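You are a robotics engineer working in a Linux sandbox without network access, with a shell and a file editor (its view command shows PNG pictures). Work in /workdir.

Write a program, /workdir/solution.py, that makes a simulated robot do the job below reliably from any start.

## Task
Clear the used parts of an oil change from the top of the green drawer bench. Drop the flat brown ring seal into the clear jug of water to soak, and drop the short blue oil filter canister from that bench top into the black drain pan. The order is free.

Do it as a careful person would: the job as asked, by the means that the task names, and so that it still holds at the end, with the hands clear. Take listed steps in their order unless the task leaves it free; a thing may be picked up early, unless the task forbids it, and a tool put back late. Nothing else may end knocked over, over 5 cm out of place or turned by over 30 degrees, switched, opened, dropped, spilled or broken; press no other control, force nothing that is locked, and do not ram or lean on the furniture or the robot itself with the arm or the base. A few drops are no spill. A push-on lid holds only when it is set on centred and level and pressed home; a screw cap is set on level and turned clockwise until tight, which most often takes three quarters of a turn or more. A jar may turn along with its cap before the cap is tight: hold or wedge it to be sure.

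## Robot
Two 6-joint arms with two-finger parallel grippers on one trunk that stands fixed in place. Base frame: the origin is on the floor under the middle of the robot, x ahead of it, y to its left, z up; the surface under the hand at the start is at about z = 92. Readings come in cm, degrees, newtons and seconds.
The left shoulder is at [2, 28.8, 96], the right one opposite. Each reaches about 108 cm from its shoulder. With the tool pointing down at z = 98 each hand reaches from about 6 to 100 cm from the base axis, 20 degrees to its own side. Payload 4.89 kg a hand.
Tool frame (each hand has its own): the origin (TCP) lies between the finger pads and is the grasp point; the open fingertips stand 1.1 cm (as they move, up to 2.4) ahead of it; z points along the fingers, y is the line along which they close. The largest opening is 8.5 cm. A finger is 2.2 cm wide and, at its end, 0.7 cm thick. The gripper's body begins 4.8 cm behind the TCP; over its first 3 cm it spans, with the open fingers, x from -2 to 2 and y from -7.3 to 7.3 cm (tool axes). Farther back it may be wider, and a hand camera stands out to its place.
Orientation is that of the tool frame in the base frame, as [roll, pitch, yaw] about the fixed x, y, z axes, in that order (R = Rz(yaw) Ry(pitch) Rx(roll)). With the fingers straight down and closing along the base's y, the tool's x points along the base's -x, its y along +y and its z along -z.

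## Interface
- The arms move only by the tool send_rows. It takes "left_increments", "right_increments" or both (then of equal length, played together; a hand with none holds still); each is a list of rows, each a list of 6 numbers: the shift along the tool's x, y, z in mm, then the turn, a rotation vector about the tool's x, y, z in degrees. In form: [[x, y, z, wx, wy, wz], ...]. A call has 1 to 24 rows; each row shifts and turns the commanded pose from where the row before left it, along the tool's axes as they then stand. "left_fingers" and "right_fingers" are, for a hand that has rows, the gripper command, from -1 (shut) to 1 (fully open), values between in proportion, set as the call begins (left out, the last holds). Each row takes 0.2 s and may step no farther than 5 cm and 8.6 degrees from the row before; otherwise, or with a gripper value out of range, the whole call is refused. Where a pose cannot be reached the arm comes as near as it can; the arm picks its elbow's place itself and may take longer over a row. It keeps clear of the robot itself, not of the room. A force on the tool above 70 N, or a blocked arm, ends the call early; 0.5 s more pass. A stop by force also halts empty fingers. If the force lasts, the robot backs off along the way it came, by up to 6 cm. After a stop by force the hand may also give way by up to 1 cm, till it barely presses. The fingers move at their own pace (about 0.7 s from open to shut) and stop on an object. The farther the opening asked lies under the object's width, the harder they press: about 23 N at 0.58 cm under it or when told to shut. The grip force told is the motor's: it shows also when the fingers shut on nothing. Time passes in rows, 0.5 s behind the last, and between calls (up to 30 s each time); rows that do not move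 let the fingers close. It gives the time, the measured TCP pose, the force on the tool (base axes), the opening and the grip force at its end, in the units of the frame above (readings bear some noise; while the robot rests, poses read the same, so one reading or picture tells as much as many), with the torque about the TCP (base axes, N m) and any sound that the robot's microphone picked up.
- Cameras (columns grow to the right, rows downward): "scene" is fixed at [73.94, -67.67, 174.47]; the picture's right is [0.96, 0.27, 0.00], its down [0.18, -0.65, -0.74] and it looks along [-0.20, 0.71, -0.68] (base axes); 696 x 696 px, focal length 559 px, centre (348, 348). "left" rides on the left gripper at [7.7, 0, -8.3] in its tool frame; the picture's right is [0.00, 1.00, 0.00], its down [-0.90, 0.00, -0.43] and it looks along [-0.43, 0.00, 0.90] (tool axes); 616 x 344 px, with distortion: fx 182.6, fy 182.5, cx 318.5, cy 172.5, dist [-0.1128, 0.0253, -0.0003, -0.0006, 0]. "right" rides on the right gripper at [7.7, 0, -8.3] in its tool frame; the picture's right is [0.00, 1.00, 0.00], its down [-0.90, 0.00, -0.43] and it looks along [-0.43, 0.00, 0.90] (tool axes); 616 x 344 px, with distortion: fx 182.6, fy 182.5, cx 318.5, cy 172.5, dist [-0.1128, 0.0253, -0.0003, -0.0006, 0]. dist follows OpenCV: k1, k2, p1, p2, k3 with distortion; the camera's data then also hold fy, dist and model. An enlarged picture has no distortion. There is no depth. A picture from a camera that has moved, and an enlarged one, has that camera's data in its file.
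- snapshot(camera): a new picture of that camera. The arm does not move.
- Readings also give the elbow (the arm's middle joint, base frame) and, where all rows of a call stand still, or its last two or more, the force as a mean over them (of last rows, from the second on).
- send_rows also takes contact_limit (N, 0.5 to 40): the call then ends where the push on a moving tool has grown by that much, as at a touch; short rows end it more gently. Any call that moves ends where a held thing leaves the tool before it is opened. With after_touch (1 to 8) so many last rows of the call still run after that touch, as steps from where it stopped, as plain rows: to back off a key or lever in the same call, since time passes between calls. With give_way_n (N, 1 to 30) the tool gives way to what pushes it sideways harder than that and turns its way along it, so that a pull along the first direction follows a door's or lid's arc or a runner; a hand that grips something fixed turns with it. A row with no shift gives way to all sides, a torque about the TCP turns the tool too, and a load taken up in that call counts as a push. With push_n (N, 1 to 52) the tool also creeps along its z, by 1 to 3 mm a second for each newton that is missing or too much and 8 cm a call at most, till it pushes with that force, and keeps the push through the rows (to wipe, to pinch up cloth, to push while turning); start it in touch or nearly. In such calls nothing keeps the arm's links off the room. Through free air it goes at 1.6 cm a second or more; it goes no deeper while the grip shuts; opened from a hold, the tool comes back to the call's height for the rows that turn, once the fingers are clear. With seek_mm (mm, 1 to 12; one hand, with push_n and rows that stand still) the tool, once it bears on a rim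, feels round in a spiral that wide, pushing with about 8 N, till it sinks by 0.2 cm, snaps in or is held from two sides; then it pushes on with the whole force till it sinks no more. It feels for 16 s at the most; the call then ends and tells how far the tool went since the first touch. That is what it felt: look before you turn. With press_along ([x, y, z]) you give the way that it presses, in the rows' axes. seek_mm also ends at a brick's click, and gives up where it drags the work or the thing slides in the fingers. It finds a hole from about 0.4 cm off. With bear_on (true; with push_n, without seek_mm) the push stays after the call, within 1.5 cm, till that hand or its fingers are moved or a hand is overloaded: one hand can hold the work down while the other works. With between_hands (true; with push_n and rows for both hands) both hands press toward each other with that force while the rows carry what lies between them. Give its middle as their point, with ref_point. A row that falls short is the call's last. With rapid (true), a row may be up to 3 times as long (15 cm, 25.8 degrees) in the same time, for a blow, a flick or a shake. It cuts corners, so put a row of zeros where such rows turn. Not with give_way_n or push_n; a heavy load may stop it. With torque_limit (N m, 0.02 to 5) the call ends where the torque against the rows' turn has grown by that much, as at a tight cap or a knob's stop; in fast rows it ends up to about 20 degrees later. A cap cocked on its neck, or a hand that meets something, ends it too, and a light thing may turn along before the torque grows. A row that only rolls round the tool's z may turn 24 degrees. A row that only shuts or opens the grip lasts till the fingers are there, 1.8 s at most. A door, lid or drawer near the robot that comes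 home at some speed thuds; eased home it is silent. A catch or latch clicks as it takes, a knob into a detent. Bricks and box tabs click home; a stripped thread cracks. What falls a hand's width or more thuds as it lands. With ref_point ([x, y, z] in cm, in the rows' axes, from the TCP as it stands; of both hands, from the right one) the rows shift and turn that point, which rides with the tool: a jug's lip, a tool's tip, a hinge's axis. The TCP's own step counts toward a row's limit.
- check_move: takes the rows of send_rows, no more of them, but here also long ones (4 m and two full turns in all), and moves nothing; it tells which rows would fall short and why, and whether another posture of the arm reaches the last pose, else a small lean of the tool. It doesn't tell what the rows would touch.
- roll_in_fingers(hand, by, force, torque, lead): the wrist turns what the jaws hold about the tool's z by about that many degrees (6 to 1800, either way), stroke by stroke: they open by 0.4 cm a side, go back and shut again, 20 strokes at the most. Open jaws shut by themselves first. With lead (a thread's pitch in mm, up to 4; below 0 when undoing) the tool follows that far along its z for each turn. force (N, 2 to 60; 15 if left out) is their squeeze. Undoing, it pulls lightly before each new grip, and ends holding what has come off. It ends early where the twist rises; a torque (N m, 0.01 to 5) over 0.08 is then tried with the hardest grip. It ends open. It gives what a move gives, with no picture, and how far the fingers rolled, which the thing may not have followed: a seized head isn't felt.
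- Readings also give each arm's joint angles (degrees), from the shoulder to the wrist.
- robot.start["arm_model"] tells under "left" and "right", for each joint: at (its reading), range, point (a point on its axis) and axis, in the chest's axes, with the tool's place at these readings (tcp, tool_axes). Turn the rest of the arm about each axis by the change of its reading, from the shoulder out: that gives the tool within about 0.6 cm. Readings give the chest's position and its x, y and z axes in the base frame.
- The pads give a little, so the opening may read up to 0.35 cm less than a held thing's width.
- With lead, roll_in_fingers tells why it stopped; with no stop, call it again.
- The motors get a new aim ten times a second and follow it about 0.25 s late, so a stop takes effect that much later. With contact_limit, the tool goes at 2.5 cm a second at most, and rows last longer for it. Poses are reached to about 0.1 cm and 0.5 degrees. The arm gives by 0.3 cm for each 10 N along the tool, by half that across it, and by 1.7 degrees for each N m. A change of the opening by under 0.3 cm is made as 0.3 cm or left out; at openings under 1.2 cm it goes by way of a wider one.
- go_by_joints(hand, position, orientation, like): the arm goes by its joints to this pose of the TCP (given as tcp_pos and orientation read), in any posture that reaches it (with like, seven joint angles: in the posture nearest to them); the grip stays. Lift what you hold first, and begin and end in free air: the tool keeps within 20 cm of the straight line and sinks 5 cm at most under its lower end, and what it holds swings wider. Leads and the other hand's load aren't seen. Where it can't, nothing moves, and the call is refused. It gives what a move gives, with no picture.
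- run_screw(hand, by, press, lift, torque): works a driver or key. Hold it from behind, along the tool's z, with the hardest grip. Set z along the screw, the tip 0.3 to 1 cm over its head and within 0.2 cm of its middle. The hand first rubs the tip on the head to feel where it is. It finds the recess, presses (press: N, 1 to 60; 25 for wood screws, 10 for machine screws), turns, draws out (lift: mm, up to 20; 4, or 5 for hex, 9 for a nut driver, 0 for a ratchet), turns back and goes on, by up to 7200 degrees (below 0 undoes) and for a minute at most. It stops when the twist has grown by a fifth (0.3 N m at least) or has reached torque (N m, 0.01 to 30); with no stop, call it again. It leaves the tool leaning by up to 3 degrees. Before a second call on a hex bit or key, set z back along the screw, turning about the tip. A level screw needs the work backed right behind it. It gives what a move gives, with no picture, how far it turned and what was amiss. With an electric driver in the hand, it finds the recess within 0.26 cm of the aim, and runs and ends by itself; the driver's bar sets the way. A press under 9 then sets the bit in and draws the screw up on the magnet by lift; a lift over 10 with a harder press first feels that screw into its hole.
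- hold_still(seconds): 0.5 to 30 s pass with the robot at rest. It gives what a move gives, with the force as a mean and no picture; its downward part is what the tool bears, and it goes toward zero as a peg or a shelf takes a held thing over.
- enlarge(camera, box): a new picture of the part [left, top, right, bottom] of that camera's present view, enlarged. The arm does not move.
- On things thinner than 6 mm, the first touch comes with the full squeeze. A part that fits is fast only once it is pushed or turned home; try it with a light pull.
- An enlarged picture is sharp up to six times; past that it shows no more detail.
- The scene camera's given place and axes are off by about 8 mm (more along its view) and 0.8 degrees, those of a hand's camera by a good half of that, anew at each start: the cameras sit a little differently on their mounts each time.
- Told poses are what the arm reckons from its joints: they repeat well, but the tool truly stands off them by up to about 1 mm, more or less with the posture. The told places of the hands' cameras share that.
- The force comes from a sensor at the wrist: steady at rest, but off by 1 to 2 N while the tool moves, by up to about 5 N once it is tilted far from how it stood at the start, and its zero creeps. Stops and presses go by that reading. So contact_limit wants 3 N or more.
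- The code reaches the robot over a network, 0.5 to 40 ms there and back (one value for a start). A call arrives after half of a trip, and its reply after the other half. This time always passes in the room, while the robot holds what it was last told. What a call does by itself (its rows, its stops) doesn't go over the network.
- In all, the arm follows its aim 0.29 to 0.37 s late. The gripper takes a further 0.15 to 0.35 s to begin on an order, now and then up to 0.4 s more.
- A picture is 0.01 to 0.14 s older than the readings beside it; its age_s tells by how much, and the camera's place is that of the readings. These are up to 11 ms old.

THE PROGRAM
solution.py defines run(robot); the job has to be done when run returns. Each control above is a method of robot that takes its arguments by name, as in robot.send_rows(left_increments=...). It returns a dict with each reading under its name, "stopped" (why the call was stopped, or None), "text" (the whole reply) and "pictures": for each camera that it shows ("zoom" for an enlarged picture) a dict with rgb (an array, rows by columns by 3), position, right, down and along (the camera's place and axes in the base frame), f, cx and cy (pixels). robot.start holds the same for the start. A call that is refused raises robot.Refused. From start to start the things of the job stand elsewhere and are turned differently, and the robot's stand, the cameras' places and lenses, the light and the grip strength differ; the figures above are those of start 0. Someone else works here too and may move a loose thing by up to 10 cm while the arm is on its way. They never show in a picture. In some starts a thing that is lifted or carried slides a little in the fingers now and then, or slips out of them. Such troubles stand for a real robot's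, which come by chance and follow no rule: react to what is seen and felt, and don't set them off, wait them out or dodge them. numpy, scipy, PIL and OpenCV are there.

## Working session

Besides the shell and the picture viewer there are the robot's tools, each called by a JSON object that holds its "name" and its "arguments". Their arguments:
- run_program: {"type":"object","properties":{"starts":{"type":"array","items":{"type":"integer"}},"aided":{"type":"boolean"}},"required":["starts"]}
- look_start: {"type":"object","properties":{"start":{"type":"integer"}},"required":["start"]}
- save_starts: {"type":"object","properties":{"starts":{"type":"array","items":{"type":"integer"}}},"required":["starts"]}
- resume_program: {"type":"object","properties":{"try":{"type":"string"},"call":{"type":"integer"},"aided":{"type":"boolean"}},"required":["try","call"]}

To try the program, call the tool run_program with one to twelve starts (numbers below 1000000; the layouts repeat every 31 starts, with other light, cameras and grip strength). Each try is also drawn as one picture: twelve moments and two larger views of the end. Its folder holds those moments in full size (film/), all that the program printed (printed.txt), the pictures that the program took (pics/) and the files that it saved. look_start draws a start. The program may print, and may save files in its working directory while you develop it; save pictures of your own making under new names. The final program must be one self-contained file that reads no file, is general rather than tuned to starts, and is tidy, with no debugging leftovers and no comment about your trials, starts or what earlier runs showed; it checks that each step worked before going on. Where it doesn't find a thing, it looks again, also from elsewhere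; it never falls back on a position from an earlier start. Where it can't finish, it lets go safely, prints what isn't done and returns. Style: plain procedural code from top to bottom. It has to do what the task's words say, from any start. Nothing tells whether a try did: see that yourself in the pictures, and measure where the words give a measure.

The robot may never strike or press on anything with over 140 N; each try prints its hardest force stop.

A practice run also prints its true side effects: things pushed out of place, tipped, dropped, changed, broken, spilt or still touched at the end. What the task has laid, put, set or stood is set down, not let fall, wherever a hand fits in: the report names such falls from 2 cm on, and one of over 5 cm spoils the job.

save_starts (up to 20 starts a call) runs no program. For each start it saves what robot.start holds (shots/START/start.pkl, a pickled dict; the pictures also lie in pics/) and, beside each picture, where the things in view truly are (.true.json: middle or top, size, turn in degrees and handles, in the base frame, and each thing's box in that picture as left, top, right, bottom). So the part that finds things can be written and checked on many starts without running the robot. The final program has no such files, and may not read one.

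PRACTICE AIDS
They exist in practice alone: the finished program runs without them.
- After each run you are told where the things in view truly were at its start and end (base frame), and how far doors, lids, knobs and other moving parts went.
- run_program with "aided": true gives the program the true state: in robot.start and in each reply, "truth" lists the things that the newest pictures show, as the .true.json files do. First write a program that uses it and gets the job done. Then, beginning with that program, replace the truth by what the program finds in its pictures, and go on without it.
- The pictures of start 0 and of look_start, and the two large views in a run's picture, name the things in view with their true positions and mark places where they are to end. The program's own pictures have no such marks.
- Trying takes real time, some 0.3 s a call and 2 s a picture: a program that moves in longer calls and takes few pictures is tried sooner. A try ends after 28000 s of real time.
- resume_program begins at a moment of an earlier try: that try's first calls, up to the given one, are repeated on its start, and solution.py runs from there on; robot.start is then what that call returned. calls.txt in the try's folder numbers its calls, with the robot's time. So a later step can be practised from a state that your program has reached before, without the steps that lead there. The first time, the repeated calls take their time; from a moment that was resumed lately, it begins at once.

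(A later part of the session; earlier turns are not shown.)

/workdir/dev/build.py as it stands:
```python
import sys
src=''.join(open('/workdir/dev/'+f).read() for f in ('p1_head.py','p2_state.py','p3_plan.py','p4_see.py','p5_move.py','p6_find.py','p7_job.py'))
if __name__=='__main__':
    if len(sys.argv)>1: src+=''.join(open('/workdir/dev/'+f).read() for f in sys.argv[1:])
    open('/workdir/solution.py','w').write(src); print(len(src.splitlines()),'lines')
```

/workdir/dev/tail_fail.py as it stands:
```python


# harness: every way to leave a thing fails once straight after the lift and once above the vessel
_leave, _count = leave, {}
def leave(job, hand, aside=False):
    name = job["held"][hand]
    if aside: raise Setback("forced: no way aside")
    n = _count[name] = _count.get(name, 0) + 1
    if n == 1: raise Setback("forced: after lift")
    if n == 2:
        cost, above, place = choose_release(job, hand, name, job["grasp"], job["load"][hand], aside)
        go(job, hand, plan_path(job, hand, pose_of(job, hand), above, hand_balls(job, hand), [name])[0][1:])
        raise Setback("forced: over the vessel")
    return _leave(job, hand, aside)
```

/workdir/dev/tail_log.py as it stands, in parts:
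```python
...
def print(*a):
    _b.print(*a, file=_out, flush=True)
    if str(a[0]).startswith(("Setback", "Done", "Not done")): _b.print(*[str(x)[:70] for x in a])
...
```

```bash
cd /workdir/runs; grep -E "LOOK|GRASP|Setback|SOUND" 024_start2019/dev.txt; echo; head -22 024_start2008/dev.txt | cut -c1-200; cd ../dev; python3 build.py tail_log.py tail_fail.py
```

```text
GRASP filter right [ 92.07 -13.2   99.01 136.52 -28.47   0.  ] standoff [ 88.75 -10.05 106.18] gap 4.2
LOOK 10 right filter moved 6.54 [ 97.96 -16.01] lie None s2.16 q1.00
GRASP filter right [ 97.96 -16.01  98.2  151.36 -40.2    0.  ] standoff [ 90.95 -12.18 101.11] gap 1.0
LOOK 12 right filter moved 0.03 [ 97.98 -15.99] lie None s2.17 q1.00
LOOK 14 right filter moved 0.09 [ 98.01 -16.07] lie None s0.39 q0.57
LOOK 16 right pan moved 0.43 [ 56.95 -24.71] lie None s0.13 q0.58
GRASP seal right [53.24 -5.08 94.37 68.99  0.    0.  ] standoff [ 53.24  -5.08 102.87] gap 2.2
LOOK 26 right seal moved 0.14 [53.36 -5.02] lie None s2.02 q1.00
LOOK 28 right seal moved 0.20 [53.32 -4.82] lie None s1.87 q1.00
LOOK 30 right jug moved 0.30 [46.5  12.22] lie None s1.00 q0.79
LOOK 32 right jug moved 0.33 [46.81 12.35] lie None s0.17 q0.48

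SURVEY 8 t=45 wall 107.8 {'left': [-0.14, 0.0, 0.57], 'right': [-0.22, 0.06, -0.59]}
    jug [58.28 20.35] lie None s1.96 q1.00
    filter [98.87  4.22] lie None s3.45 q1.00
    pan [ 60.9  -48.34] lie None s1.30 q0.94
    seal [ 41.13 -13.32] lie None s1.59 q0.95
    green can [84.35  1.38] lie None s1.62 q0.89
    clutter [('bot', 84.1, -54.7, 1.8), ('cap', 84.0, 24.5, 2.74), ('whi', 84.4, -44.0, 2.35), ('pis', 85.2, -33.3, 3.21), ('pis', 85.2, -20.9, 3.15), ('pis', 84.7, 33.6, 2.01), ('pis', 85.4, 12.1, 1.
GRASP filter right [  98.87    4.22   98.29 -115.93  -54.22    0.  ] standoff [ 95.68  -2.34 102.66] gap 0.9
  fingers right 8.5 -> 8.52 force 0.1 [0.5, 0.2, 0.3]
LOOK 10 right filter moved 0.23 [98.85  4.44] lie None s2.31 q1.00
  move t=69.7 right [  98.74    4.31   98.42 -116.    -53.8    -0.3 ] off [-0.11 -0.13  0.13] w 8.52 F [-1.4, -3.4, 7.0] 
LOOK 12 right filter moved 0.15 [98.99  4.47] lie None s0.78 q0.73
  fingers right 0 -> 7.56 force 28.0 [-1.3, -3.5, 6.5]
  move t=74.8 right [  98.78    3.15  100.26 -115.72  -53.6    -0.36] off [ 0.04  0.04 -0.16] w 7.56 F [-0.1, -1.7, 0.7] 
  move t=88.2 right [  60.95  -44.85  110.07 -120.04  -53.5    -0.42] off [ 0.05 -0.01  0.05] w 7.56 F [0.6, -1.4, 0.7] 
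LOOK 14 right pan moved 1.42 [ 62.18 -47.72] lie None s0.12 q0.67
  move t=95.3 right [  60.87  -44.87  100.75 -120.01  -54.     -0.35] off [-0.03 -0.03 -0.07] w 7.56 F [0.5, -1.6, 1.2] 
  fingers right 8.5 -> 8.47 force 0.0 [0.3, -1.3, 4.2]
SURVEY 22 t=144 wall 107.8 {'left': [-0.14, 0.0, 0.57], 'right': [-0.22, 0.06, -0.56]}
    jug [58.28 20.31] lie None s1.92 q0.99
    filter [ 61.14 -45.87] lie None s2.34 q1.00
    pan [ 61.11 -48.39] lie None s1.30 q0.87
1098 lines
```

{"name": "run_program", "arguments": {"starts": [2019,2001,2005,2009]}}

```text
start 2019: the program ran to its end; ended at 410 s after 183 calls; force stops 0; side effects: none; picture: runs/025_start2019/film.png
truly, at the start (base frame, cm): shaft seal middle [53.3, -5.0, 92.3], turned 108.0 degrees; top-up jug middle [47.6, 11.1, 99.2], turned -45.0 degrees; spin-on oil filter middle [92.3, -13.1, 96.7], turned 79.0 degrees; drain pan middle [56.9, -23.6, 95.8], turned 2.0 degrees; contact spray can middle [75.7, 17.0, 104.7], turned -104.0 degrees; spin-on oil filter middle [76.3, -28.4, 96.7], turned -100.0 degrees
truly, at the end (base frame, cm): top-up jug middle [47.6, 11.1, 99.2], turned -45.0 degrees; spin-on oil filter middle [57.2, -23.9, 97.1], turned 73.0 degrees; drain pan middle [56.9, -23.6, 95.8], turned 2.0 degrees
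truly, parts that move: green bench upper right drawer slides from 0 (shut) to 400 (open) mm: 0 at the start, 0 to 0 on the way, 0 at the end; green bench upper left drawer slides from 0 (shut) to 400 (open) mm: 0 at the start, 0 to 0 on the way, 0 at the end
Setback: forced: after lift
Setback: forced: no way aside
Setback: forced: after lift
Setback: forced: no way aside
Setback: forced: over the vessel
Setback: forced: no way aside
Setback: forced: over the vessel
Setback: forced: no way aside
Done: the filter is in the pan.
Done: the seal is in the jug.

start 2001: the program ran to its end; ended at 431 s after 204 calls; force stops 0; side effects: none; picture: runs/025_start2001/film.png
truly, at the start (base frame, cm): shaft seal middle [38.9, 21.5, 92.3], turned 128.0 degrees; top-up jug middle [53.0, 30.9, 99.2], turned -105.0 degrees; spin-on oil filter middle [71.4, -3.0, 96.7], turned 96.0 degrees; drain pan middle [54.2, -46.9, 95.8], turned 11.0 degrees
truly, at the end (base frame, cm): top-up jug middle [53.0, 30.9, 99.2], turned -105.0 degrees; spin-on oil filter middle [54.2, -47.6, 97.1], turned 95.0 degrees; drain pan middle [54.2, -46.9, 95.8], turned 11.0 degrees
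truly, parts that move: green bench upper left drawer slides from 0 (shut) to 400 (open) mm: 0 at the start, 0 to 0 on the way, 0 at the end; green bench lower left drawer slides from 0 (shut) to 400 (open) mm: 0 at the start, 0 to 0 on the way, 0 at the end
Setback: forced: after lift
Setback: forced: no way aside
Setback: the seal is not between the fingers
Setback: forced: over the vessel
Setback: forced: no way aside
Setback: forced: after lift
Setback: forced: no way aside
Setback: forced: over the vessel
Setback: forced: no way aside
Done: the filter is in the pan.
Done: the seal is in the jug.

start 2005: the program ran to its end; ended at 378 s after 173 calls; force stops 0; side effects: none; picture: runs/025_start2005/film.png
truly, at the start (base frame, cm): shaft seal middle [41.0, 27.8, 92.3], turned 16.0 degrees; top-up jug middle [64.4, 28.5, 99.2], turned 143.0 degrees; spin-on oil filter middle [99.3, -7.7, 96.7], turned -32.0 degrees; drain pan middle [52.1, -20.2, 95.8], turned -149.0 degrees
truly, at the end (base frame, cm): top-up jug middle [64.4, 28.5, 99.2], turned 143.0 degrees; spin-on oil filter middle [52.7, -20.8, 97.1], turned -45.0 degrees; drain pan middle [52.1, -20.2, 95.8], turned -149.0 degrees
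truly, parts that move: green bench upper left drawer slides from 0 (shut) to 400 (open) mm: 0 at the start, 0 to 0 on the way, 0 at the end; green bench lower left drawer slides from 0 (shut) to 400 (open) mm: 0 at the start, 0 to 0 on the way, 0 at the end
Setback: forced: after lift
Setback: forced: no way aside
Setback: forced: after lift
Setback: forced: no way aside
Setback: forced: over the vessel
Setback: forced: no way aside
Setback: forced: over the vessel
Setback: forced: no way aside
Done: the filter is in the pan.
Done: the seal is in the jug.

start 2009: the program ran to its end; ended at 388 s after 175 calls; force stops 0; side effects: none; picture: runs/025_start2009/film.png
truly, at the start (base frame, cm): shaft seal middle [57.5, -0.9, 92.3], turned -178.0 degrees; top-up jug middle [48.3, 23.0, 99.2], turned -20.0 degrees; spin-on oil filter middle [72.8, 0.6, 96.7], turned -162.0 degrees; drain pan middle [64.6, -38.2, 95.8], turned 32.0 degrees
truly, at the end (base frame, cm): top-up jug middle [48.3, 23.0, 99.2], turned -20.0 degrees; spin-on oil filter middle [64.9, -38.5, 97.1], turned -165.0 degrees; drain pan middle [64.6, -38.2, 95.8], turned 32.0 degrees
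Setback: forced: after lift
Setback: forced: no way aside
Setback: forced: after lift
Setback: forced: no way aside
Setback: forced: over the vessel
Setback: forced: no way aside
Setback: forced: over the vessel
Setback: forced: no way aside
Done: the filter is in the pan.
Done: the seal is in the jug.
```

```bash
cd /workdir/runs; python3 - <<'E'
import glob,re,numpy as np
np.set_printoptions(precision=1,suppress=True,linewidth=200)
rows=[]
num=lambda s:np.array([float(x) for x in re.findall(r'-?\d+\.?\d*',s)])
for f in sorted(glob.glob('01[2389]*/dev.txt')+glob.glob('02[1-5]*/dev.txt')):
    L=open(f).read().splitlines(); g=None; mv=[]
    for l in L:
        if l.startswith('GRASP filter'): g=l; mv=[]
        elif l.startswith('GRASP'): g=None
        elif g and l.startswith('  move'):
            mv.append(l)
            if len(mv)==2:
                a,b=[num(re.search(r' F (\[.*?\])',m)[1]) for m in mv]
                p=num(re.search(r'(?:left|right) (\[.*?\])',mv[0])[1])
                w=float(re.search(r' w ([\d.]+)',mv[1])[1])
                if w>7: rows.append((abs(p[4]),p[2]-92,a-b,f[:-8],mv[0].split(']')[-1][:30]))
rows.sort(key=lambda r:r[0])
for r in rows:
    if r[0]>20 or np.linalg.norm(r[2]-[0,0,3.5])>1.2: print('%5.0f %.1f'%r[:2],r[2],r[3],r[4])
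print(len(rows))
E
```

```text
    0 6.2 [1.2 0.6 4.1] 019_start1006  
    6 6.2 [0.8 0.  4.6] 019_start1007  
    7 6.2 [ 0.8 -0.1  2.6] 012_start82  
   14 6.3 [ 1.4 -0.4  3.3] 019_start1003  
   23 6.9 [ 0.1 -0.8  3.3] 021_start1272  
   24 6.5 [ 0.1 -0.3  3.5] 019_start1012  
   24 6.2 [-0.5 -0.1  4. ] 013_start91  
   25 6.2 [ 0.4 -0.1  3.2] 012_start67  
   26 6.5 [-0.2 -0.1  3.4] 013_start72  
   27 7.6 [-0.4 -0.2  2.8] 012_start64  
   28 6.3 [-0.5  0.4  3.6] 019_start1009  
   28 7.5 [-0.2  0.2  3.1] 013_start71  
   30 6.2 [-0.5 -0.1  2.9] 021_start1271  
   30 7.6 [-0.2 -0.4  3.1] 021_start1273  
   32 6.2 [0.4 0.8 3.5] 021_start1280  
   33 7.2 [-0.1  0.5  3.6] 013_start69  
   35 7.2 [-0.4  1.2  3.2] 012_start83  
   36 7.7 [ 0.2 -0.5  4.1] 019_start1001  
   37 7.7 [ 0.  -0.2  3.6] 021_start1247  
   37 7.6 [-0.1 -0.6  3.5] 021_start1292  
   37 7.6 [-0.6 -0.3  3.9] 025_start2005  
   38 7.6 [-0.6 -0.8  3.3] 025_start2005  
   39 6.7 [-0.9 -0.1  3.7] 018_start74  
   39 6.4 [ 0.  -0.5  3.9] 018_start126  
   40 6.2 [0.1 0.2 4.1] 024_start2019  
   40 6.2 [0.  0.3 3. ] 019_start1004  
   41 7.0 [-0.8  0.   3.9] 013_start95  
   41 6.2 [-0.3  0.1  3.6] 012_start81  
   42 6.2 [0.  0.5 4.1] 018_start136  
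   43 6.3 [-1.2  1.5  5.4] 019_start1002  
   44 7.5 [-0.2 -0.9  2.8] 012_start84  
   44 6.2 [-0.4 -0.1  3.8] 019_start1010  
   45 6.2 [0.5 0.3 3. ] 019_start1011  
   46 7.0 [-0.4 -0.7  3.6] 021_start1295  
   46 6.8 [ 0.  -0.3  3.3] 021_start1264  
   46 6.9 [-1.   0.6  3. ] 021_start1280  
   48 6.2 [ 0.  -0.2  2.9] 018_start148  
   54 6.4 [-1.3 -1.7  6.3] 024_start2008  
   54 7.5 [-0.9 -0.3  2.7] 012_start86  
   55 7.2 [-0.9 -0.6  3.1] 013_start74  
   58 6.5 [-0.3 -0.1  3.8] 018_start143  
71
```

```bash
cd /workdir/dev; python3 build.py; awk 'length>120' ../solution.py | wc -l; diff v2/solution.py ../solution.py; python3 - <<'E'
import ast,builtins,re
s=open('/workdir/solution.py').read(); t=ast.parse(s)
defs=[n.name for n in t.body if isinstance(n,(ast.FunctionDef,ast.ClassDef))]+[x.id for n in t.body if isinstance(n,ast.Assign) for x in ast.walk(n.targets[0]) if isinstance(x,ast.Name)]
used={n.id for n in ast.walk(t) if isinstance(n,ast.Name) and isinstance(n.ctx,ast.Load)}
print('unused',[d for d in defs if d not in used])
stored={n.id for n in ast.walk(t) if isinstance(n,ast.Name) and isinstance(n.ctx,ast.Store)}|{n.arg for n in ast.walk(t) if isinstance(n,ast.arg)}|set(defs)|set(dir(builtins))
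print('unknown',used-stored)
E
```

```text
1023 lines
0
60a61,62
> # The least gap that a planned move may leave, and the cost from which a pose counts as unfit.
> LEAST_GAP, UNFIT = 0.3, 150
560,561c562
<         forget_load(job, hand)
<         rise(job, hand)
---
>         rise_off(job, hand)
576,581c577,589
< def rise(job, hand):
<     """Lift a hand straight off what may be under it, as far as there is room."""
<     poses = np.array([raised(pose_of(job, hand), height) for height in range(5)])
<     gap, slack = room_left(job, hand, poses, hand_balls(job, hand), list(VESSEL))
<     free = np.cumprod((gap >= min(gap[0], 1.0)) & (slack >= min(slack[0], 0.0))).sum()
<     move(job, hand, [poses[free - 1]], 0.8)
---
> def free_end(job, hand, height, name):
>     """The farthest pose with room straight above or below a hand, within this height; one thing is ignored."""
>     here = pose_of(job, hand)
>     poses = dense(np.array([here, raised(here, height)]), 0.5)
>     gap, slack = room_left(job, hand, poses, hand_balls(job, hand), [name])
>     return poses[np.cumprod((gap >= min(gap[0], LEAST_GAP)) & (slack >= min(slack[0], 0.0))).sum() - 1]
> 
> 
> def rise_off(job, hand):
>     """Note that a hand is rid of its load, and lift it straight off that."""
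>     name = job["held"][hand]
>     forget_load(job, hand)
>     move(job, hand, [free_end(job, hand, 4, name)], 0.8)
601c609
< LEAST_SCORE = {"bottle": 0.3, "capped can": 0.25, "filter": 0.45, "pan": 0.3, "seal": 0.5,
---
> LEAST_SCORE = {"bottle": 0.3, "capped can": 0.25, "filter": 0.45, "pan": 0.2, "seal": 0.35,
637a646,647
>         if name in job["things"]:
>             least *= 2  # Only a very clear sight on the bench overrules the seal seen in the jug.
678c688,690
<         if fit["share"] > 0.4 and (name == "seal" or not near_any(fit["at"], clutter)):
---
>         # The fingers may hide much of a thing, so less of its outline will do at its known place.
>         least = 0.25 if apart(fit["at"], old["at"]) < 1 else 0.4
>         if fit["share"] > least and (name == "seal" or not near_any(fit["at"], clutter)):
683,684c695,699
< def still_there(job, hand, name, within):
<     """Look at a thing again, note where it is now, and tell whether that is near its former place."""
---
> def still_there(job, hand, name, within, hidden=False):
>     """Look at a thing again, note where it is now, and tell whether that is near its former place.
> 
>     If the hand may well hide the thing, only a clear sight of it elsewhere counts against that.
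>     """
686,687c701,702
<     if name == "pan" and (fit is None or fit["score"] < 0.2):
<         return True  # The laden hand may hide most of the pan; its rim would be felt on the way down.
---
>     if hidden and (fit is None or fit["score"] < 0.2):
>         return True
706,707d720
< # The least gap that a planned move may leave, and the cost from which a pose counts as unfit.
< LEAST_GAP, UNFIT = 0.3, 150
917c930
<         if name in VESSEL and not aside and not still_there(job, hand, VESSEL[name], 3.0):
---
>         if name in VESSEL and not aside and not still_there(job, hand, VESSEL[name], 3.0, hidden=not into_jug):
923c936
<         if low_enough and (not into_jug or still_there(job, hand, "jug", 1.5)):
---
>         if low_enough and (not into_jug or still_there(job, hand, "jug", 1.5, hidden=True)):
940,944c953,958
<         if job["held"][hand]:
<             here = pose_of(job, hand)
<             move(job, hand, [raised(here, job["grasp"][2] - here[2])], 0.45, contact_limit=4)
<             set_fingers(job, hand, APPROACH_OPENING[job["held"][hand]])
<             forget_load(job, hand)
---
>         name = job["held"][hand]
>         if name:
>             lowest = free_end(job, hand, job["grasp"][2] - pose_of(job, hand)[2], name)
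>             move(job, hand, [lowest], 0.45, contact_limit=4)
>             set_fingers(job, hand, APPROACH_OPENING[name])
>             rise_off(job, hand)
unused ['run']
unknown {'refusal', 'product', 'ndimage', 'setback', 'np', 'cv2', 'Rotation'}
```

{"name": "run_program", "arguments": {"starts": [3017,3018,3019,3020,3021,3022,3023,3024,3025,3026,3027,3028]}}

```text
start 3017: the program ran to its end; ended at 231 s after 114 calls; force stops 0; side effects: none; picture: runs/026_start3017/film.png
truly, at the start (base frame, cm): shaft seal middle [65.5, 1.9, 92.3], turned -104.0 degrees; top-up jug middle [52.0, 32.1, 99.2], turned -90.0 degrees; spin-on oil filter middle [96.1, -12.4, 96.7], turned 29.0 degrees; drain pan middle [55.9, -42.1, 95.8], turned 144.0 degrees
truly, at the end (base frame, cm): top-up jug middle [52.0, 32.1, 99.2], turned -90.0 degrees; spin-on oil filter middle [52.5, -42.2, 97.1], turned 14.0 degrees; drain pan middle [55.9, -42.1, 95.8], turned 144.0 degrees
Done: the filter is in the pan.
Done: the seal is in the jug.

start 3018: the program ran to its end; ended at 228 s after 109 calls; force stops 0; side effects: none; picture: runs/026_start3018/film.png
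truly, at the start (base frame, cm): shaft seal middle [47.3, 3.6, 92.3], turned 94.0 degrees; top-up jug middle [61.2, 21.5, 99.2], turned 76.0 degrees; spin-on oil filter middle [78.6, -9.2, 96.7], turned -44.0 degrees; drain pan middle [65.2, -40.5, 95.8], turned 116.0 degrees
truly, at the end (base frame, cm): top-up jug middle [61.2, 21.5, 99.2], turned 76.0 degrees; spin-on oil filter middle [65.2, -40.7, 97.1], turned -44.0 degrees; drain pan middle [65.2, -40.5, 95.8], turned 116.0 degrees
Done: the filter is in the pan.
Done: the seal is in the jug.

start 3019: the program ran to its end; ended at 234 s after 110 calls; force stops 0; side effects: none; picture: runs/026_start3019/film.png
truly, at the start (base frame, cm): shaft seal middle [55.8, 10.9, 92.3], turned -52.0 degrees; top-up jug middle [55.6, 29.6, 99.2], turned 73.0 degrees; spin-on oil filter middle [94.7, 5.2, 96.7], turned 131.0 degrees; drain pan middle [52.1, -17.0, 95.8], turned 141.0 degrees
truly, at the end (base frame, cm): top-up jug middle [55.6, 29.6, 99.2], turned 73.0 degrees; spin-on oil filter middle [52.4, -16.8, 97.1], turned 138.0 degrees; drain pan middle [52.1, -17.0, 95.8], turned 141.0 degrees
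Done: the filter is in the pan.
Done: the seal is in the jug.

start 3020: the program ran to its end; ended at 222 s after 109 calls; force stops 0; side effects: none; picture: runs/026_start3020/film.png
truly, at the start (base frame, cm): shaft seal middle [40.4, 6.6, 92.3], turned -19.0 degrees; top-up jug middle [51.2, 36.9, 99.2], turned -123.0 degrees; spin-on oil filter middle [60.0, 7.9, 96.7], turned -160.0 degrees; drain pan middle [53.2, -15.0, 95.8], turned 75.0 degrees
truly, at the end (base frame, cm): top-up jug middle [51.2, 36.9, 99.2], turned -123.0 degrees; spin-on oil filter middle [53.5, -15.6, 97.1], turned -160.0 degrees; drain pan middle [53.2, -15.0, 95.8], turned 75.0 degrees
Done: the filter is in the pan.
Done: the seal is in the jug.

start 3021: the program ran to its end; ended at 381 s after 182 calls; force stops 0; side effects: none; picture: runs/026_start3021/film.png
truly, at the start (base frame, cm): shaft seal middle [42.1, -6.9, 92.3], turned -18.0 degrees; top-up jug middle [64.1, 47.8, 99.2], turned 12.0 degrees; spin-on oil filter middle [75.2, 0.6, 96.7], turned 61.0 degrees; drain pan middle [60.0, -37.9, 95.8], turned 57.0 degrees
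truly, at the end (base frame, cm): top-up jug middle [64.1, 47.8, 99.2], turned 12.0 degrees; spin-on oil filter middle [60.2, -38.2, 97.1], turned 75.0 degrees; drain pan middle [60.0, -37.9, 95.8], turned 57.0 degrees
truly, parts that move: green bench upper right drawer slides from 0 (shut) to 400 (open) mm: 0 at the start, 0 to 0 on the way, 0 at the end; green bench lower right drawer slides from 0 (shut) to 400 (open) mm: 0 at the start, 0 to 0 on the way, 0 at the end; green bench upper left drawer slides from 0 (shut) to 400 (open) mm: 0 at the start, 0 to 0 on the way, 0 at the end
Setback: the filter slipped out of the fingers
Setback: the seal slipped out of the fingers
Done: the filter is in the pan.
Done: the seal is in the jug.

start 3022: the program ran to its end; ended at 221 s after 109 calls; force stops 0; side effects: none; picture: runs/026_start3022/film.png
truly, at the start (base frame, cm): shaft seal middle [60.8, 4.0, 92.3], turned -176.0 degrees; top-up jug middle [43.2, 35.4, 99.2], turned 15.0 degrees; spin-on oil filter middle [76.9, -5.6, 96.7], turned -103.0 degrees; drain pan middle [56.6, -34.9, 95.8], turned -116.0 degrees
truly, at the end (base frame, cm): top-up jug middle [43.2, 35.4, 99.2], turned 15.0 degrees; spin-on oil filter middle [56.8, -35.4, 97.1], turned -107.0 degrees; drain pan middle [56.6, -34.9, 95.8], turned -116.0 degrees
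truly, parts that move: green bench upper right drawer slides from 0 (shut) to 400 (open) mm: 0 at the start, 0 to 0 on the way, 0 at the end; green bench lower right drawer slides from 0 (shut) to 400 (open) mm: 0 at the start, 0 to 0 on the way, 0 at the end; green bench upper left drawer slides from 0 (shut) to 400 (open) mm: 0 at the start, 0 to 0 on the way, 0 at the end
Done: the filter is in the pan.
Done: the seal is in the jug.

start 3023: the program ran to its end; ended at 296 s after 146 calls; force stops 0; side effects: none; picture: runs/026_start3023/film.png
truly, at the start (base frame, cm): shaft seal middle [40.5, 2.3, 92.3], turned 88.0 degrees; top-up jug middle [54.4, 40.9, 99.2], turned -162.0 degrees; spin-on oil filter middle [79.9, 2.7, 96.7], turned 16.0 degrees; drain pan middle [68.1, -19.9, 95.8], turned 62.0 degrees
truly, at the end (base frame, cm): top-up jug middle [54.4, 40.9, 99.2], turned -162.0 degrees; spin-on oil filter middle [68.2, -19.9, 97.1], turned 17.0 degrees; drain pan middle [68.1, -19.9, 95.8], turned 62.0 degrees
truly, parts that move: green bench upper left drawer slides from 0 (shut) to 400 (open) mm: 0 at the start, 0 to 0 on the way, 0 at the end; green bench upper right drawer slides from 0 (shut) to 400 (open) mm: 0 at the start, 0 to 0 on the way, 0 at the end; green bench lower left drawer slides from 0 (shut) to 400 (open) mm: 0 at the start, 0 to 0 on the way, 0 at the end
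Setback: the seal slipped out of the fingers
Done: the filter is in the pan.
Done: the seal is in the jug.

start 3024: the program ran to its end; ended at 221 s after 108 calls; force stops 0; side effects: none; picture: runs/026_start3024/film.png
truly, at the start (base frame, cm): shaft seal middle [38.9, 21.5, 92.3], turned 128.0 degrees; top-up jug middle [53.0, 30.9, 99.2], turned -105.0 degrees; spin-on oil filter middle [71.4, -3.0, 96.7], turned 96.0 degrees; drain pan middle [54.2, -46.9, 95.8], turned 11.0 degrees; white grease can middle [75.6, 30.1, 103.7], turned -83.0 degrees; contact spray can middle [76.0, 7.0, 104.7], turned -104.0 degrees
truly, at the end (base frame, cm): top-up jug middle [53.0, 30.9, 99.2], turned -105.0 degrees; spin-on oil filter middle [54.5, -47.1, 97.1], turned 96.0 degrees; drain pan middle [54.2, -46.9, 95.8], turned 11.0 degrees
truly, parts that move: green bench upper left drawer slides from 0 (shut) to 400 (open) mm: 0 at the start, 0 to 0 on the way, 0 at the end; green bench lower left drawer slides from 0 (shut) to 400 (open) mm: 0 at the start, 0 to 0 on the way, 0 at the end
Done: the filter is in the pan.
Done: the seal is in the jug.

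start 3025: the program ran to its end; ended at 224 s after 108 calls; force stops 0; side effects: none; picture: runs/026_start3025/film.png
truly, at the start (base frame, cm): shaft seal middle [55.4, 12.5, 92.3], turned -52.0 degrees; top-up jug middle [65.9, 40.3, 99.2], turned -96.0 degrees; spin-on oil filter middle [65.3, 19.2, 96.7], turned 34.0 degrees; drain pan middle [50.9, -16.5, 95.8], turned -179.0 degrees
truly, at the end (base frame, cm): top-up jug middle [65.9, 40.3, 99.2], turned -96.0 degrees; spin-on oil filter middle [51.2, -17.0, 97.1], turned 35.0 degrees; drain pan middle [50.9, -16.5, 95.8], turned -179.0 degrees
Done: the filter is in the pan.
Done: the seal is in the jug.

start 3026: the program ran to its end; ended at 222 s after 109 calls; force stops 0; side effects: none; picture: runs/026_start3026/film.png
truly, at the start (base frame, cm): shaft seal middle [41.1, 35.3, 92.3], turned 54.0 degrees; top-up jug middle [57.1, 54.0, 99.2], turned 55.0 degrees; spin-on oil filter middle [95.8, 10.2, 96.7], turned -37.0 degrees; drain pan middle [52.1, -12.3, 95.8], turned -70.0 degrees; contact spray can middle [79.2, 28.7, 104.7], turned -104.0 degrees; white grease can middle [78.9, 51.9, 103.7], turned -83.0 degrees
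truly, at the end (base frame, cm): top-up jug middle [57.1, 54.0, 99.2], turned 55.0 degrees; spin-on oil filter middle [55.1, -9.9, 97.1], turned -37.0 degrees; drain pan middle [52.1, -12.3, 95.8], turned -70.0 degrees
truly, parts that move: green bench upper left drawer slides from 0 (shut) to 400 (open) mm: 0 at the start, 0 to 0 on the way, 0 at the end; green bench lower left drawer slides from 0 (shut) to 400 (open) mm: 0 at the start, 0 to 0 on the way, 0 at the end
Done: the filter is in the pan.
Done: the seal is in the jug.

start 3027: the program ran to its end; ended at 239 s after 112 calls; force stops 0; side effects: none; picture: runs/026_start3027/film.png
truly, at the start (base frame, cm): shaft seal middle [31.6, 25.5, 92.3], turned 30.0 degrees; top-up jug middle [56.2, 15.3, 99.2], turned 141.0 degrees; spin-on oil filter middle [91.8, -3.0, 96.7], turned 64.0 degrees; drain pan middle [47.4, -32.4, 95.8], turned -145.0 degrees
truly, at the end (base frame, cm): top-up jug middle [56.2, 15.3, 99.2], turned 141.0 degrees; spin-on oil filter middle [47.3, -32.6, 97.1], turned 55.0 degrees; drain pan middle [47.4, -32.4, 95.8], turned -145.0 degrees
truly, parts that move: green bench upper left drawer slides from 0 (shut) to 400 (open) mm: 0 at the start, 0 to 0 on the way, 0 at the end; green bench lower left drawer slides from 0 (shut) to 400 (open) mm: 0 at the start, 0 to 0 on the way, 0 at the end
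Done: the filter is in the pan.
Done: the seal is in the jug.

start 3028: the program ran to its end; ended at 311 s after 146 calls; force stops 0; side effects: none; picture: runs/026_start3028/film.png
truly, at the start (base frame, cm): shaft seal middle [41.0, 27.8, 92.3], turned 16.0 degrees; top-up jug middle [64.4, 28.5, 99.2], turned 143.0 degrees; spin-on oil filter middle [99.3, -7.7, 96.7], turned -32.0 degrees; drain pan middle [52.1, -20.2, 95.8], turned -149.0 degrees
truly, at the end (base frame, cm): top-up jug middle [64.4, 28.5, 99.2], turned 143.0 degrees; spin-on oil filter middle [52.4, -20.5, 97.1], turned -20.0 degrees; drain pan middle [52.1, -20.2, 95.8], turned -149.0 degrees
truly, parts that move: green bench upper left drawer slides from 0 (shut) to 400 (open) mm: 0 at the start, 0 to 0 on the way, 0 at the end; green bench lower left drawer slides from 0 (shut) to 400 (open) mm: 0 at the start, 0 to 0 on the way, 0 at the end
Setback: the filter slipped out of the fingers
Done: the filter is in the pan.
Done: the seal is in the jug.
```

{"name": "run_program", "arguments": {"starts": [3029,3030,3031,3032,3033,3034,3035,3036,3037,3038,3039,3040]}}

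```text
start 3029: the program ran to its end; ended at 237 s after 110 calls; force stops 0; side effects: none; picture: runs/027_start3029/film.png
truly, at the start (base frame, cm): shaft seal middle [62.7, 13.3, 92.3], turned -130.0 degrees; top-up jug middle [58.7, 28.8, 99.2], turned -164.0 degrees; spin-on oil filter middle [84.3, 14.7, 96.7], turned -154.0 degrees; drain pan middle [52.7, -20.4, 95.8], turned 144.0 degrees
truly, at the end (base frame, cm): top-up jug middle [58.7, 28.8, 99.2], turned -164.0 degrees; spin-on oil filter middle [53.2, -20.6, 97.1], turned -165.0 degrees; drain pan middle [52.7, -20.4, 95.8], turned 144.0 degrees
Done: the filter is in the pan.
Done: the seal is in the jug.

start 3030: the program ran to its end; ended at 233 s after 109 calls; force stops 0; side effects: none; picture: runs/027_start3030/film.png
truly, at the start (base frame, cm): shaft seal middle [65.3, 0.0, 92.3], turned 134.0 degrees; top-up jug middle [61.7, 14.9, 99.2], turned -171.0 degrees; spin-on oil filter middle [84.2, -3.1, 96.7], turned 158.0 degrees; drain pan middle [70.7, -41.2, 95.8], turned 66.0 degrees
truly, at the end (base frame, cm): top-up jug middle [61.7, 14.9, 99.2], turned -171.0 degrees; spin-on oil filter middle [70.8, -41.5, 97.1], turned 161.0 degrees; drain pan middle [70.7, -41.2, 95.8], turned 66.0 degrees
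Done: the filter is in the pan.
Done: the seal is in the jug.

start 3031: the program ran to its end; ended at 250 s after 117 calls; force stops 0; side effects: none; picture: runs/027_start3031/film.png
truly, at the start (base frame, cm): shaft seal middle [41.0, -13.6, 92.3], turned -141.0 degrees; top-up jug middle [56.7, 20.4, 99.2], turned 178.0 degrees; spin-on oil filter middle [98.9, 4.2, 96.7], turned 120.0 degrees; drain pan middle [60.8, -48.1, 95.8], turned -83.0 degrees
truly, at the end (base frame, cm): top-up jug middle [56.7, 20.4, 99.2], turned 178.0 degrees; spin-on oil filter middle [63.4, -46.2, 97.1], turned 114.0 degrees; drain pan middle [60.8, -48.1, 95.8], turned -83.0 degrees
truly, parts that move: green bench upper right drawer slides from 0 (shut) to 400 (open) mm: 0 at the start, 0 to 0 on the way, 0 at the end; green bench lower right drawer slides from 0 (shut) to 400 (open) mm: 0 at the start, 0 to 0 on the way, 0 at the end; green bench upper left drawer slides from 0 (shut) to 400 (open) mm: 0 at the start, 0 to 0 on the way, 0 at the end
Done: the filter is in the pan.
Done: the seal is in the jug.

start 3032: the program ran to its end; ended at 235 s after 110 calls; force stops 0; side effects: none; picture: runs/027_start3032/film.png
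truly, at the start (base frame, cm): shaft seal middle [57.5, -0.9, 92.3], turned -178.0 degrees; top-up jug middle [48.3, 23.0, 99.2], turned -20.0 degrees; spin-on oil filter middle [72.8, 0.6, 96.7], turned -162.0 degrees; drain pan middle [64.6, -38.2, 95.8], turned 32.0 degrees
truly, at the end (base frame, cm): top-up jug middle [48.3, 23.0, 99.2], turned -20.0 degrees; spin-on oil filter middle [64.9, -38.2, 97.1], turned -163.0 degrees; drain pan middle [64.6, -38.2, 95.8], turned 32.0 degrees
Done: the filter is in the pan.
Done: the seal is in the jug.

start 3033: the program ran to its end; ended at 234 s after 110 calls; force stops 0; side effects: none; picture: runs/027_start3033/film.png
truly, at the start (base frame, cm): shaft seal middle [49.5, -8.2, 92.3], turned 159.0 degrees; top-up jug middle [56.9, 7.6, 99.2], turned -73.0 degrees; spin-on oil filter middle [94.4, -15.1, 96.7], turned 145.0 degrees; drain pan middle [52.5, -34.5, 95.8], turned 155.0 degrees
truly, at the end (base frame, cm): top-up jug middle [56.9, 7.6, 99.2], turned -73.0 degrees; spin-on oil filter middle [53.2, -34.4, 97.1], turned 139.0 degrees; drain pan middle [52.5, -34.5, 95.8], turned 155.0 degrees
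Done: the filter is in the pan.
Done: the seal is in the jug.

start 3034: the program ran to its end; ended at 225 s after 109 calls; force stops 0; side effects: none; picture: runs/027_start3034/film.png
truly, at the start (base frame, cm): shaft seal middle [56.3, 13.9, 92.3], turned -152.0 degrees; top-up jug middle [62.8, 44.8, 99.2], turned -133.0 degrees; spin-on oil filter middle [84.6, 5.4, 96.7], turned -13.0 degrees; drain pan middle [60.1, -8.2, 95.8], turned 34.0 degrees
truly, at the end (base frame, cm): top-up jug middle [62.8, 44.8, 99.2], turned -133.0 degrees; spin-on oil filter middle [60.4, -8.5, 97.1], turned -15.0 degrees; drain pan middle [60.1, -8.2, 95.8], turned 34.0 degrees
Done: the filter is in the pan.
Done: the seal is in the jug.

start 3035: the program ran to its end; ended at 236 s after 114 calls; force stops 0; side effects: none; picture: runs/027_start3035/film.png
truly, at the start (base frame, cm): shaft seal middle [45.9, 15.8, 92.3], turned 110.0 degrees; top-up jug middle [54.3, 33.3, 99.2], turned -26.0 degrees; spin-on oil filter middle [71.8, 23.9, 96.7], turned -177.0 degrees; drain pan middle [52.8, -36.2, 95.8], turned -24.0 degrees; contact spray can middle [84.2, 18.8, 104.7], turned -104.0 degrees; white grease can middle [83.9, 42.0, 103.7], turned -83.0 degrees
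truly, at the end (base frame, cm): top-up jug middle [54.3, 33.3, 99.2], turned -26.0 degrees; spin-on oil filter middle [53.1, -36.3, 97.1], turned -167.0 degrees; drain pan middle [52.8, -36.2, 95.8], turned -24.0 degrees
truly, parts that move: green bench upper left drawer slides from 0 (shut) to 400 (open) mm: 0 at the start, 0 to 0 on the way, 0 at the end; green bench lower left drawer slides from 0 (shut) to 400 (open) mm: 0 at the start, 0 to 0 on the way, 0 at the end
Done: the filter is in the pan.
Done: the seal is in the jug.

start 3036: the program ran to its end; ended at 218 s after 109 calls; force stops 0; side effects: none; picture: runs/027_start3036/film.png
truly, at the start (base frame, cm): shaft seal middle [49.2, 23.5, 92.3], turned -164.0 degrees; top-up jug middle [45.9, 38.9, 99.2], turned -59.0 degrees; spin-on oil filter middle [74.3, 17.6, 96.7], turned 3.0 degrees; drain pan middle [54.6, -12.0, 95.8], turned 169.0 degrees
truly, at the end (base frame, cm): top-up jug middle [45.9, 38.9, 99.2], turned -59.0 degrees; spin-on oil filter middle [54.7, -12.6, 97.1], turned 12.0 degrees; drain pan middle [54.6, -12.0, 95.8], turned 169.0 degrees
Done: the filter is in the pan.
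Done: the seal is in the jug.

start 3037: the program ran to its end; ended at 240 s after 114 calls; force stops 0; side effects: none; picture: runs/027_start3037/film.png
truly, at the start (base frame, cm): shaft seal middle [38.6, -5.8, 92.3], turned -59.0 degrees; top-up jug middle [64.9, 20.3, 99.2], turned 23.0 degrees; spin-on oil filter middle [85.8, -3.5, 96.7], turned -36.0 degrees; drain pan middle [69.9, -39.4, 95.8], turned -92.0 degrees
truly, at the end (base frame, cm): top-up jug middle [64.9, 20.3, 99.2], turned 23.0 degrees; spin-on oil filter middle [70.1, -39.7, 97.1], turned -36.0 degrees; drain pan middle [69.9, -39.4, 95.8], turned -92.0 degrees
truly, parts that move: green bench upper right drawer slides from 0 (shut) to 400 (open) mm: 0 at the start, 0 to 0 on the way, 0 at the end; green bench upper left drawer slides from 0 (shut) to 400 (open) mm: 0 at the start, 0 to 0 on the way, 0 at the end
Done: the filter is in the pan.
Done: the seal is in the jug.

start 3038: the program ran to its end; ended at 233 s after 111 calls; force stops 0; side effects: none; picture: runs/027_start3038/film.png
truly, at the start (base frame, cm): shaft seal middle [45.5, 4.2, 92.3], turned -45.0 degrees; top-up jug middle [48.8, 51.1, 99.2], turned -23.0 degrees; spin-on oil filter middle [93.2, 24.4, 96.7], turned 78.0 degrees; drain pan middle [57.0, -25.5, 95.8], turned 171.0 degrees
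truly, at the end (base frame, cm): top-up jug middle [48.8, 51.1, 99.2], turned -23.0 degrees; spin-on oil filter middle [57.4, -25.7, 97.1], turned 84.0 degrees; drain pan middle [57.0, -25.5, 95.8], turned 171.0 degrees
Done: the filter is in the pan.
Done: the seal is in the jug.

start 3039: the program ran to its end; ended at 310 s after 142 calls; force stops 0; side effects: none; picture: runs/027_start3039/film.png
truly, at the start (base frame, cm): shaft seal middle [45.0, -9.2, 92.3], turned 105.0 degrees; top-up jug middle [56.4, 10.9, 99.2], turned 135.0 degrees; spin-on oil filter middle [73.9, 10.2, 96.7], turned -2.0 degrees; drain pan middle [57.6, -39.7, 95.8], turned -165.0 degrees
truly, at the end (base frame, cm): top-up jug middle [56.4, 10.9, 99.2], turned 135.0 degrees; spin-on oil filter middle [57.8, -39.9, 97.1], turned -5.0 degrees; drain pan middle [57.6, -39.7, 95.8], turned -165.0 degrees
truly, parts that move: green bench upper right drawer slides from 0 (shut) to 400 (open) mm: 0 at the start, 0 to 0 on the way, 0 at the end; green bench lower right drawer slides from 0 (shut) to 400 (open) mm: 0 at the start, 0 to 0 on the way, 0 at the end; green bench upper left drawer slides from 0 (shut) to 400 (open) mm: 0 at the start, 0 to 0 on the way, 0 at the end
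Setback: the filter is not between the fingers
Done: the filter is in the pan.
Done: the seal is in the jug.

start 3040: the program ran to its end; ended at 233 s after 110 calls; force stops 0; side effects: none; picture: runs/027_start3040/film.png
truly, at the start (base frame, cm): shaft seal middle [47.9, 12.7, 92.3], turned 113.0 degrees; top-up jug middle [63.3, 16.8, 99.2], turned 31.0 degrees; spin-on oil filter middle [92.8, -3.7, 96.7], turned 15.0 degrees; drain pan middle [58.0, -11.6, 95.8], turned 66.0 degrees
truly, at the end (base frame, cm): top-up jug middle [63.3, 16.8, 99.2], turned 31.0 degrees; spin-on oil filter middle [60.5, -9.5, 97.1], turned 25.0 degrees; drain pan middle [58.0, -11.6, 95.8], turned 66.0 degrees
Done: the filter is in the pan.
Done: the seal is in the jug.
```

{"name": "run_program", "arguments": {"starts": [3041,3042,3043,3044,3045,3046,3047,3048,3049,3050,3051,3052]}}

```text
start 3041: the program ran to its end; ended at 229 s after 109 calls; force stops 0; side effects: none; picture: runs/028_start3041/film.png
truly, at the start (base frame, cm): shaft seal middle [62.3, 14.5, 92.3], turned -2.0 degrees; top-up jug middle [66.6, 32.8, 99.2], turned 171.0 degrees; spin-on oil filter middle [63.0, -1.5, 96.7], turned 17.0 degrees; drain pan middle [54.2, -29.5, 95.8], turned -3.0 degrees
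truly, at the end (base frame, cm): top-up jug middle [66.6, 32.8, 99.2], turned 171.0 degrees; spin-on oil filter middle [54.6, -30.1, 97.1], turned 17.0 degrees; drain pan middle [54.2, -29.5, 95.8], turned -3.0 degrees
Done: the filter is in the pan.
Done: the seal is in the jug.

start 3042: the program ran to its end; ended at 234 s after 111 calls; force stops 0; side effects: none; picture: runs/028_start3042/film.png
truly, at the start (base frame, cm): shaft seal middle [53.3, -5.0, 92.3], turned 108.0 degrees; top-up jug middle [47.6, 11.1, 99.2], turned -45.0 degrees; spin-on oil filter middle [92.3, -13.1, 96.7], turned 80.0 degrees; drain pan middle [56.9, -23.6, 95.8], turned 2.0 degrees
truly, at the end (base frame, cm): top-up jug middle [47.6, 11.1, 99.2], turned -45.0 degrees; spin-on oil filter middle [57.6, -24.2, 97.1], turned 93.0 degrees; drain pan middle [56.9, -23.6, 95.8], turned 2.0 degrees
truly, parts that move: green bench upper right drawer slides from 0 (shut) to 400 (open) mm: 0 at the start, 0 to 0 on the way, 0 at the end; green bench upper left drawer slides from 0 (shut) to 400 (open) mm: 0 at the start, 0 to 0 on the way, 0 at the end
Done: the filter is in the pan.
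Done: the seal is in the jug.

start 3043: the program ran to its end; ended at 245 s after 115 calls; force stops 0; side effects: none; picture: runs/028_start3043/film.png
truly, at the start (base frame, cm): shaft seal middle [50.8, 19.6, 92.3], turned -108.0 degrees; top-up jug middle [70.9, 42.3, 99.2], turned -84.0 degrees; spin-on oil filter middle [73.9, 20.0, 96.7], turned -106.0 degrees; drain pan middle [64.7, -34.4, 95.8], turned 91.0 degrees
truly, at the end (base frame, cm): top-up jug middle [70.9, 42.3, 99.2], turned -84.0 degrees; spin-on oil filter middle [64.7, -34.8, 97.1], turned -104.0 degrees; drain pan middle [64.7, -34.4, 95.8], turned 91.0 degrees
Done: the filter is in the pan.
Done: the seal is in the jug.

start 3044: the program ran to its end; ended at 298 s after 145 calls; force stops 0; side effects: none; picture: runs/028_start3044/film.png
truly, at the start (base frame, cm): shaft seal middle [62.8, 14.2, 92.3], turned -37.0 degrees; top-up jug middle [41.9, 45.9, 99.2], turned 178.0 degrees; spin-on oil filter middle [53.6, 17.5, 96.7], turned -6.0 degrees; drain pan middle [47.7, -7.1, 95.8], turned 69.0 degrees; white grease can middle [73.9, 42.9, 103.7], turned -83.0 degrees
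truly, at the end (base frame, cm): top-up jug middle [41.9, 45.9, 99.2], turned 178.0 degrees; spin-on oil filter middle [48.1, -7.3, 97.1], turned -7.0 degrees; drain pan middle [47.7, -7.1, 95.8], turned 69.0 degrees
Setback: the seal slipped out of the fingers
Done: the filter is in the pan.
Done: the seal is in the jug.

start 3045: the program ran to its end; ended at 309 s after 151 calls; force stops 0; side effects: none; picture: runs/028_start3045/film.png
truly, at the start (base frame, cm): shaft seal middle [41.8, 11.4, 92.3], turned 175.0 degrees; top-up jug middle [53.1, 53.0, 99.2], turned 160.0 degrees; spin-on oil filter middle [96.6, -3.4, 96.7], turned -77.0 degrees; drain pan middle [53.3, -11.8, 95.8], turned 127.0 degrees
truly, at the end (base frame, cm): top-up jug middle [53.1, 53.0, 99.2], turned 160.0 degrees; spin-on oil filter middle [53.3, -11.7, 97.1], turned -81.0 degrees; drain pan middle [53.3, -11.8, 95.8], turned 127.0 degrees
truly, parts that move: green bench upper left drawer slides from 0 (shut) to 400 (open) mm: 0 at the start, 0 to 0 on the way, 0 at the end; green bench lower left drawer slides from 0 (shut) to 400 (open) mm: 0 at the start, 0 to 0 on the way, 0 at the end
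Setback: the filter slipped out of the fingers
Done: the filter is in the pan.
Done: the seal is in the jug.

start 3046: the program ran to its end; ended at 301 s after 145 calls; force stops 0; side effects: none; picture: runs/028_start3046/film.png
truly, at the start (base frame, cm): shaft seal middle [33.8, 17.8, 92.3], turned 160.0 degrees; top-up jug middle [58.8, 21.9, 99.2], turned 17.0 degrees; spin-on oil filter middle [58.2, -1.1, 96.7], turned 136.0 degrees; drain pan middle [47.9, -32.9, 95.8], turned -17.0 degrees
truly, at the end (base frame, cm): top-up jug middle [58.8, 21.9, 99.2], turned 17.0 degrees; spin-on oil filter middle [47.9, -33.5, 97.1], turned 135.0 degrees; drain pan middle [47.9, -32.9, 95.8], turned -17.0 degrees
truly, parts that move: green bench upper left drawer slides from 0 (shut) to 400 (open) mm: 0 at the start, 0 to 0 on the way, 0 at the end; green bench lower left drawer slides from 0 (shut) to 400 (open) mm: 0 at the start, 0 to 0 on the way, 0 at the end
Setback: the seal slipped out of the fingers
Done: the filter is in the pan.
Done: the seal is in the jug.

start 3047: the program ran to its end; ended at 234 s after 110 calls; force stops 0; side effects: none; picture: runs/028_start3047/film.png
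truly, at the start (base frame, cm): shaft seal middle [38.1, 12.0, 92.3], turned -45.0 degrees; top-up jug middle [60.2, 57.2, 99.2], turned -50.0 degrees; spin-on oil filter middle [91.0, 8.0, 96.7], turned 161.0 degrees; drain pan middle [47.0, -14.8, 95.8], turned -49.0 degrees
truly, at the end (base frame, cm): top-up jug middle [60.2, 57.2, 99.2], turned -50.0 degrees; spin-on oil filter middle [47.3, -14.9, 97.1], turned 162.0 degrees; drain pan middle [47.0, -14.8, 95.8], turned -49.0 degrees
truly, parts that move: green bench upper left drawer slides from 0 (shut) to 400 (open) mm: 0 at the start, 0 to 0 on the way, 0 at the end; green bench upper right drawer slides from 0 (shut) to 400 (open) mm: 0 at the start, 0 to 0 on the way, 0 at the end; green bench lower left drawer slides from 0 (shut) to 400 (open) mm: 0 at the start, 0 to 0 on the way, 0 at the end
Done: the filter is in the pan.
Done: the seal is in the jug.

start 3048: the program ran to its end; ended at 226 s after 109 calls; force stops 0; side effects: none; picture: runs/028_start3048/film.png
truly, at the start (base frame, cm): shaft seal middle [65.5, 1.9, 92.3], turned -104.0 degrees; top-up jug middle [52.0, 32.1, 99.2], turned -90.0 degrees; spin-on oil filter middle [96.1, -12.4, 96.7], turned 29.0 degrees; drain pan middle [55.9, -42.1, 95.8], turned 144.0 degrees; white grease can middle [78.9, 26.0, 103.7], turned -83.0 degrees; contact spray can middle [79.2, 2.9, 104.7], turned -104.0 degrees
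truly, at the end (base frame, cm): top-up jug middle [52.0, 32.1, 99.2], turned -90.0 degrees; spin-on oil filter middle [59.7, -42.2, 97.1], turned 32.0 degrees; drain pan middle [55.9, -42.1, 95.8], turned 144.0 degrees
Done: the filter is in the pan.
Done: the seal is in the jug.

start 3049: the program ran to its end; ended at 226 s after 109 calls; force stops 0; side effects: none; picture: runs/028_start3049/film.png
truly, at the start (base frame, cm): shaft seal middle [47.3, 3.6, 92.3], turned 94.0 degrees; top-up jug middle [61.2, 21.5, 99.2], turned 76.0 degrees; spin-on oil filter middle [78.6, -9.2, 96.7], turned -44.0 degrees; drain pan middle [65.2, -40.5, 95.8], turned 116.0 degrees
truly, at the end (base frame, cm): top-up jug middle [61.2, 21.5, 99.2], turned 76.0 degrees; spin-on oil filter middle [65.3, -40.7, 97.1], turned -44.0 degrees; drain pan middle [65.2, -40.5, 95.8], turned 116.0 degrees
Done: the filter is in the pan.
Done: the seal is in the jug.

start 3050: the program ran to its end; ended at 255 s after 116 calls; force stops 0; side effects: none; picture: runs/028_start3050/film.png
truly, at the start (base frame, cm): shaft seal middle [55.8, 10.9, 92.3], turned -52.0 degrees; top-up jug middle [55.6, 29.6, 99.2], turned 73.0 degrees; spin-on oil filter middle [94.7, 5.2, 96.7], turned 131.0 degrees; drain pan middle [52.1, -17.0, 95.8], turned 141.0 degrees
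truly, at the end (base frame, cm): top-up jug middle [55.6, 29.6, 99.2], turned 73.0 degrees; spin-on oil filter middle [52.0, -17.6, 97.1], turned 128.0 degrees; drain pan middle [52.1, -17.0, 95.8], turned 141.0 degrees
Done: the filter is in the pan.
Done: the seal is in the jug.

start 3051: the program ran to its end; ended at 291 s after 142 calls; force stops 0; side effects: none; picture: runs/028_start3051/film.png
truly, at the start (base frame, cm): shaft seal middle [40.4, 6.6, 92.3], turned -19.0 degrees; top-up jug middle [51.2, 36.9, 99.2], turned -123.0 degrees; spin-on oil filter middle [60.0, 7.9, 96.7], turned -160.0 degrees; drain pan middle [53.2, -15.0, 95.8], turned 75.0 degrees
truly, at the end (base frame, cm): top-up jug middle [51.2, 36.9, 99.2], turned -123.0 degrees; spin-on oil filter middle [53.7, -15.1, 97.1], turned -161.0 degrees; drain pan middle [53.2, -15.0, 95.8], turned 75.0 degrees
Setback: the seal is not between the fingers
Done: the filter is in the pan.
Done: the seal is in the jug.

start 3052: the program ran to its end; ended at 438 s after 216 calls; force stops 0; side effects: none; picture: runs/028_start3052/film.png
truly, at the start (base frame, cm): shaft seal middle [42.1, -6.9, 92.3], turned -18.0 degrees; top-up jug middle [64.1, 47.8, 99.2], turned 12.0 degrees; spin-on oil filter middle [75.2, 0.6, 96.7], turned 61.0 degrees; drain pan middle [60.0, -37.9, 95.8], turned 57.0 degrees
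truly, at the end (base frame, cm): top-up jug middle [64.1, 47.8, 99.2], turned 12.0 degrees; spin-on oil filter middle [60.1, -37.9, 97.1], turned 63.0 degrees; drain pan middle [60.0, -37.9, 95.8], turned 57.0 degrees
truly, parts that move: green bench upper right drawer slides from 0 (shut) to 400 (open) mm: 0 at the start, 0 to 0 on the way, 0 at the end; green bench lower right drawer slides from 0 (shut) to 400 (open) mm: 0 at the start, 0 to 0 on the way, 0 at the end; green bench upper left drawer slides from 0 (shut) to 400 (open) mm: 0 at the start, 0 to 0 on the way, 0 at the end; green bench lower left drawer slides from 0 (shut) to 400 (open) mm: 0 at the start, 0 to 0 on the way, 0 at the end
Setback: the seal slipped out of the fingers
Setback: the seal is not between the fingers
Setback: the seal slipped out of the fingers
Done: the filter is in the pan.
Done: the seal is in the jug.
```

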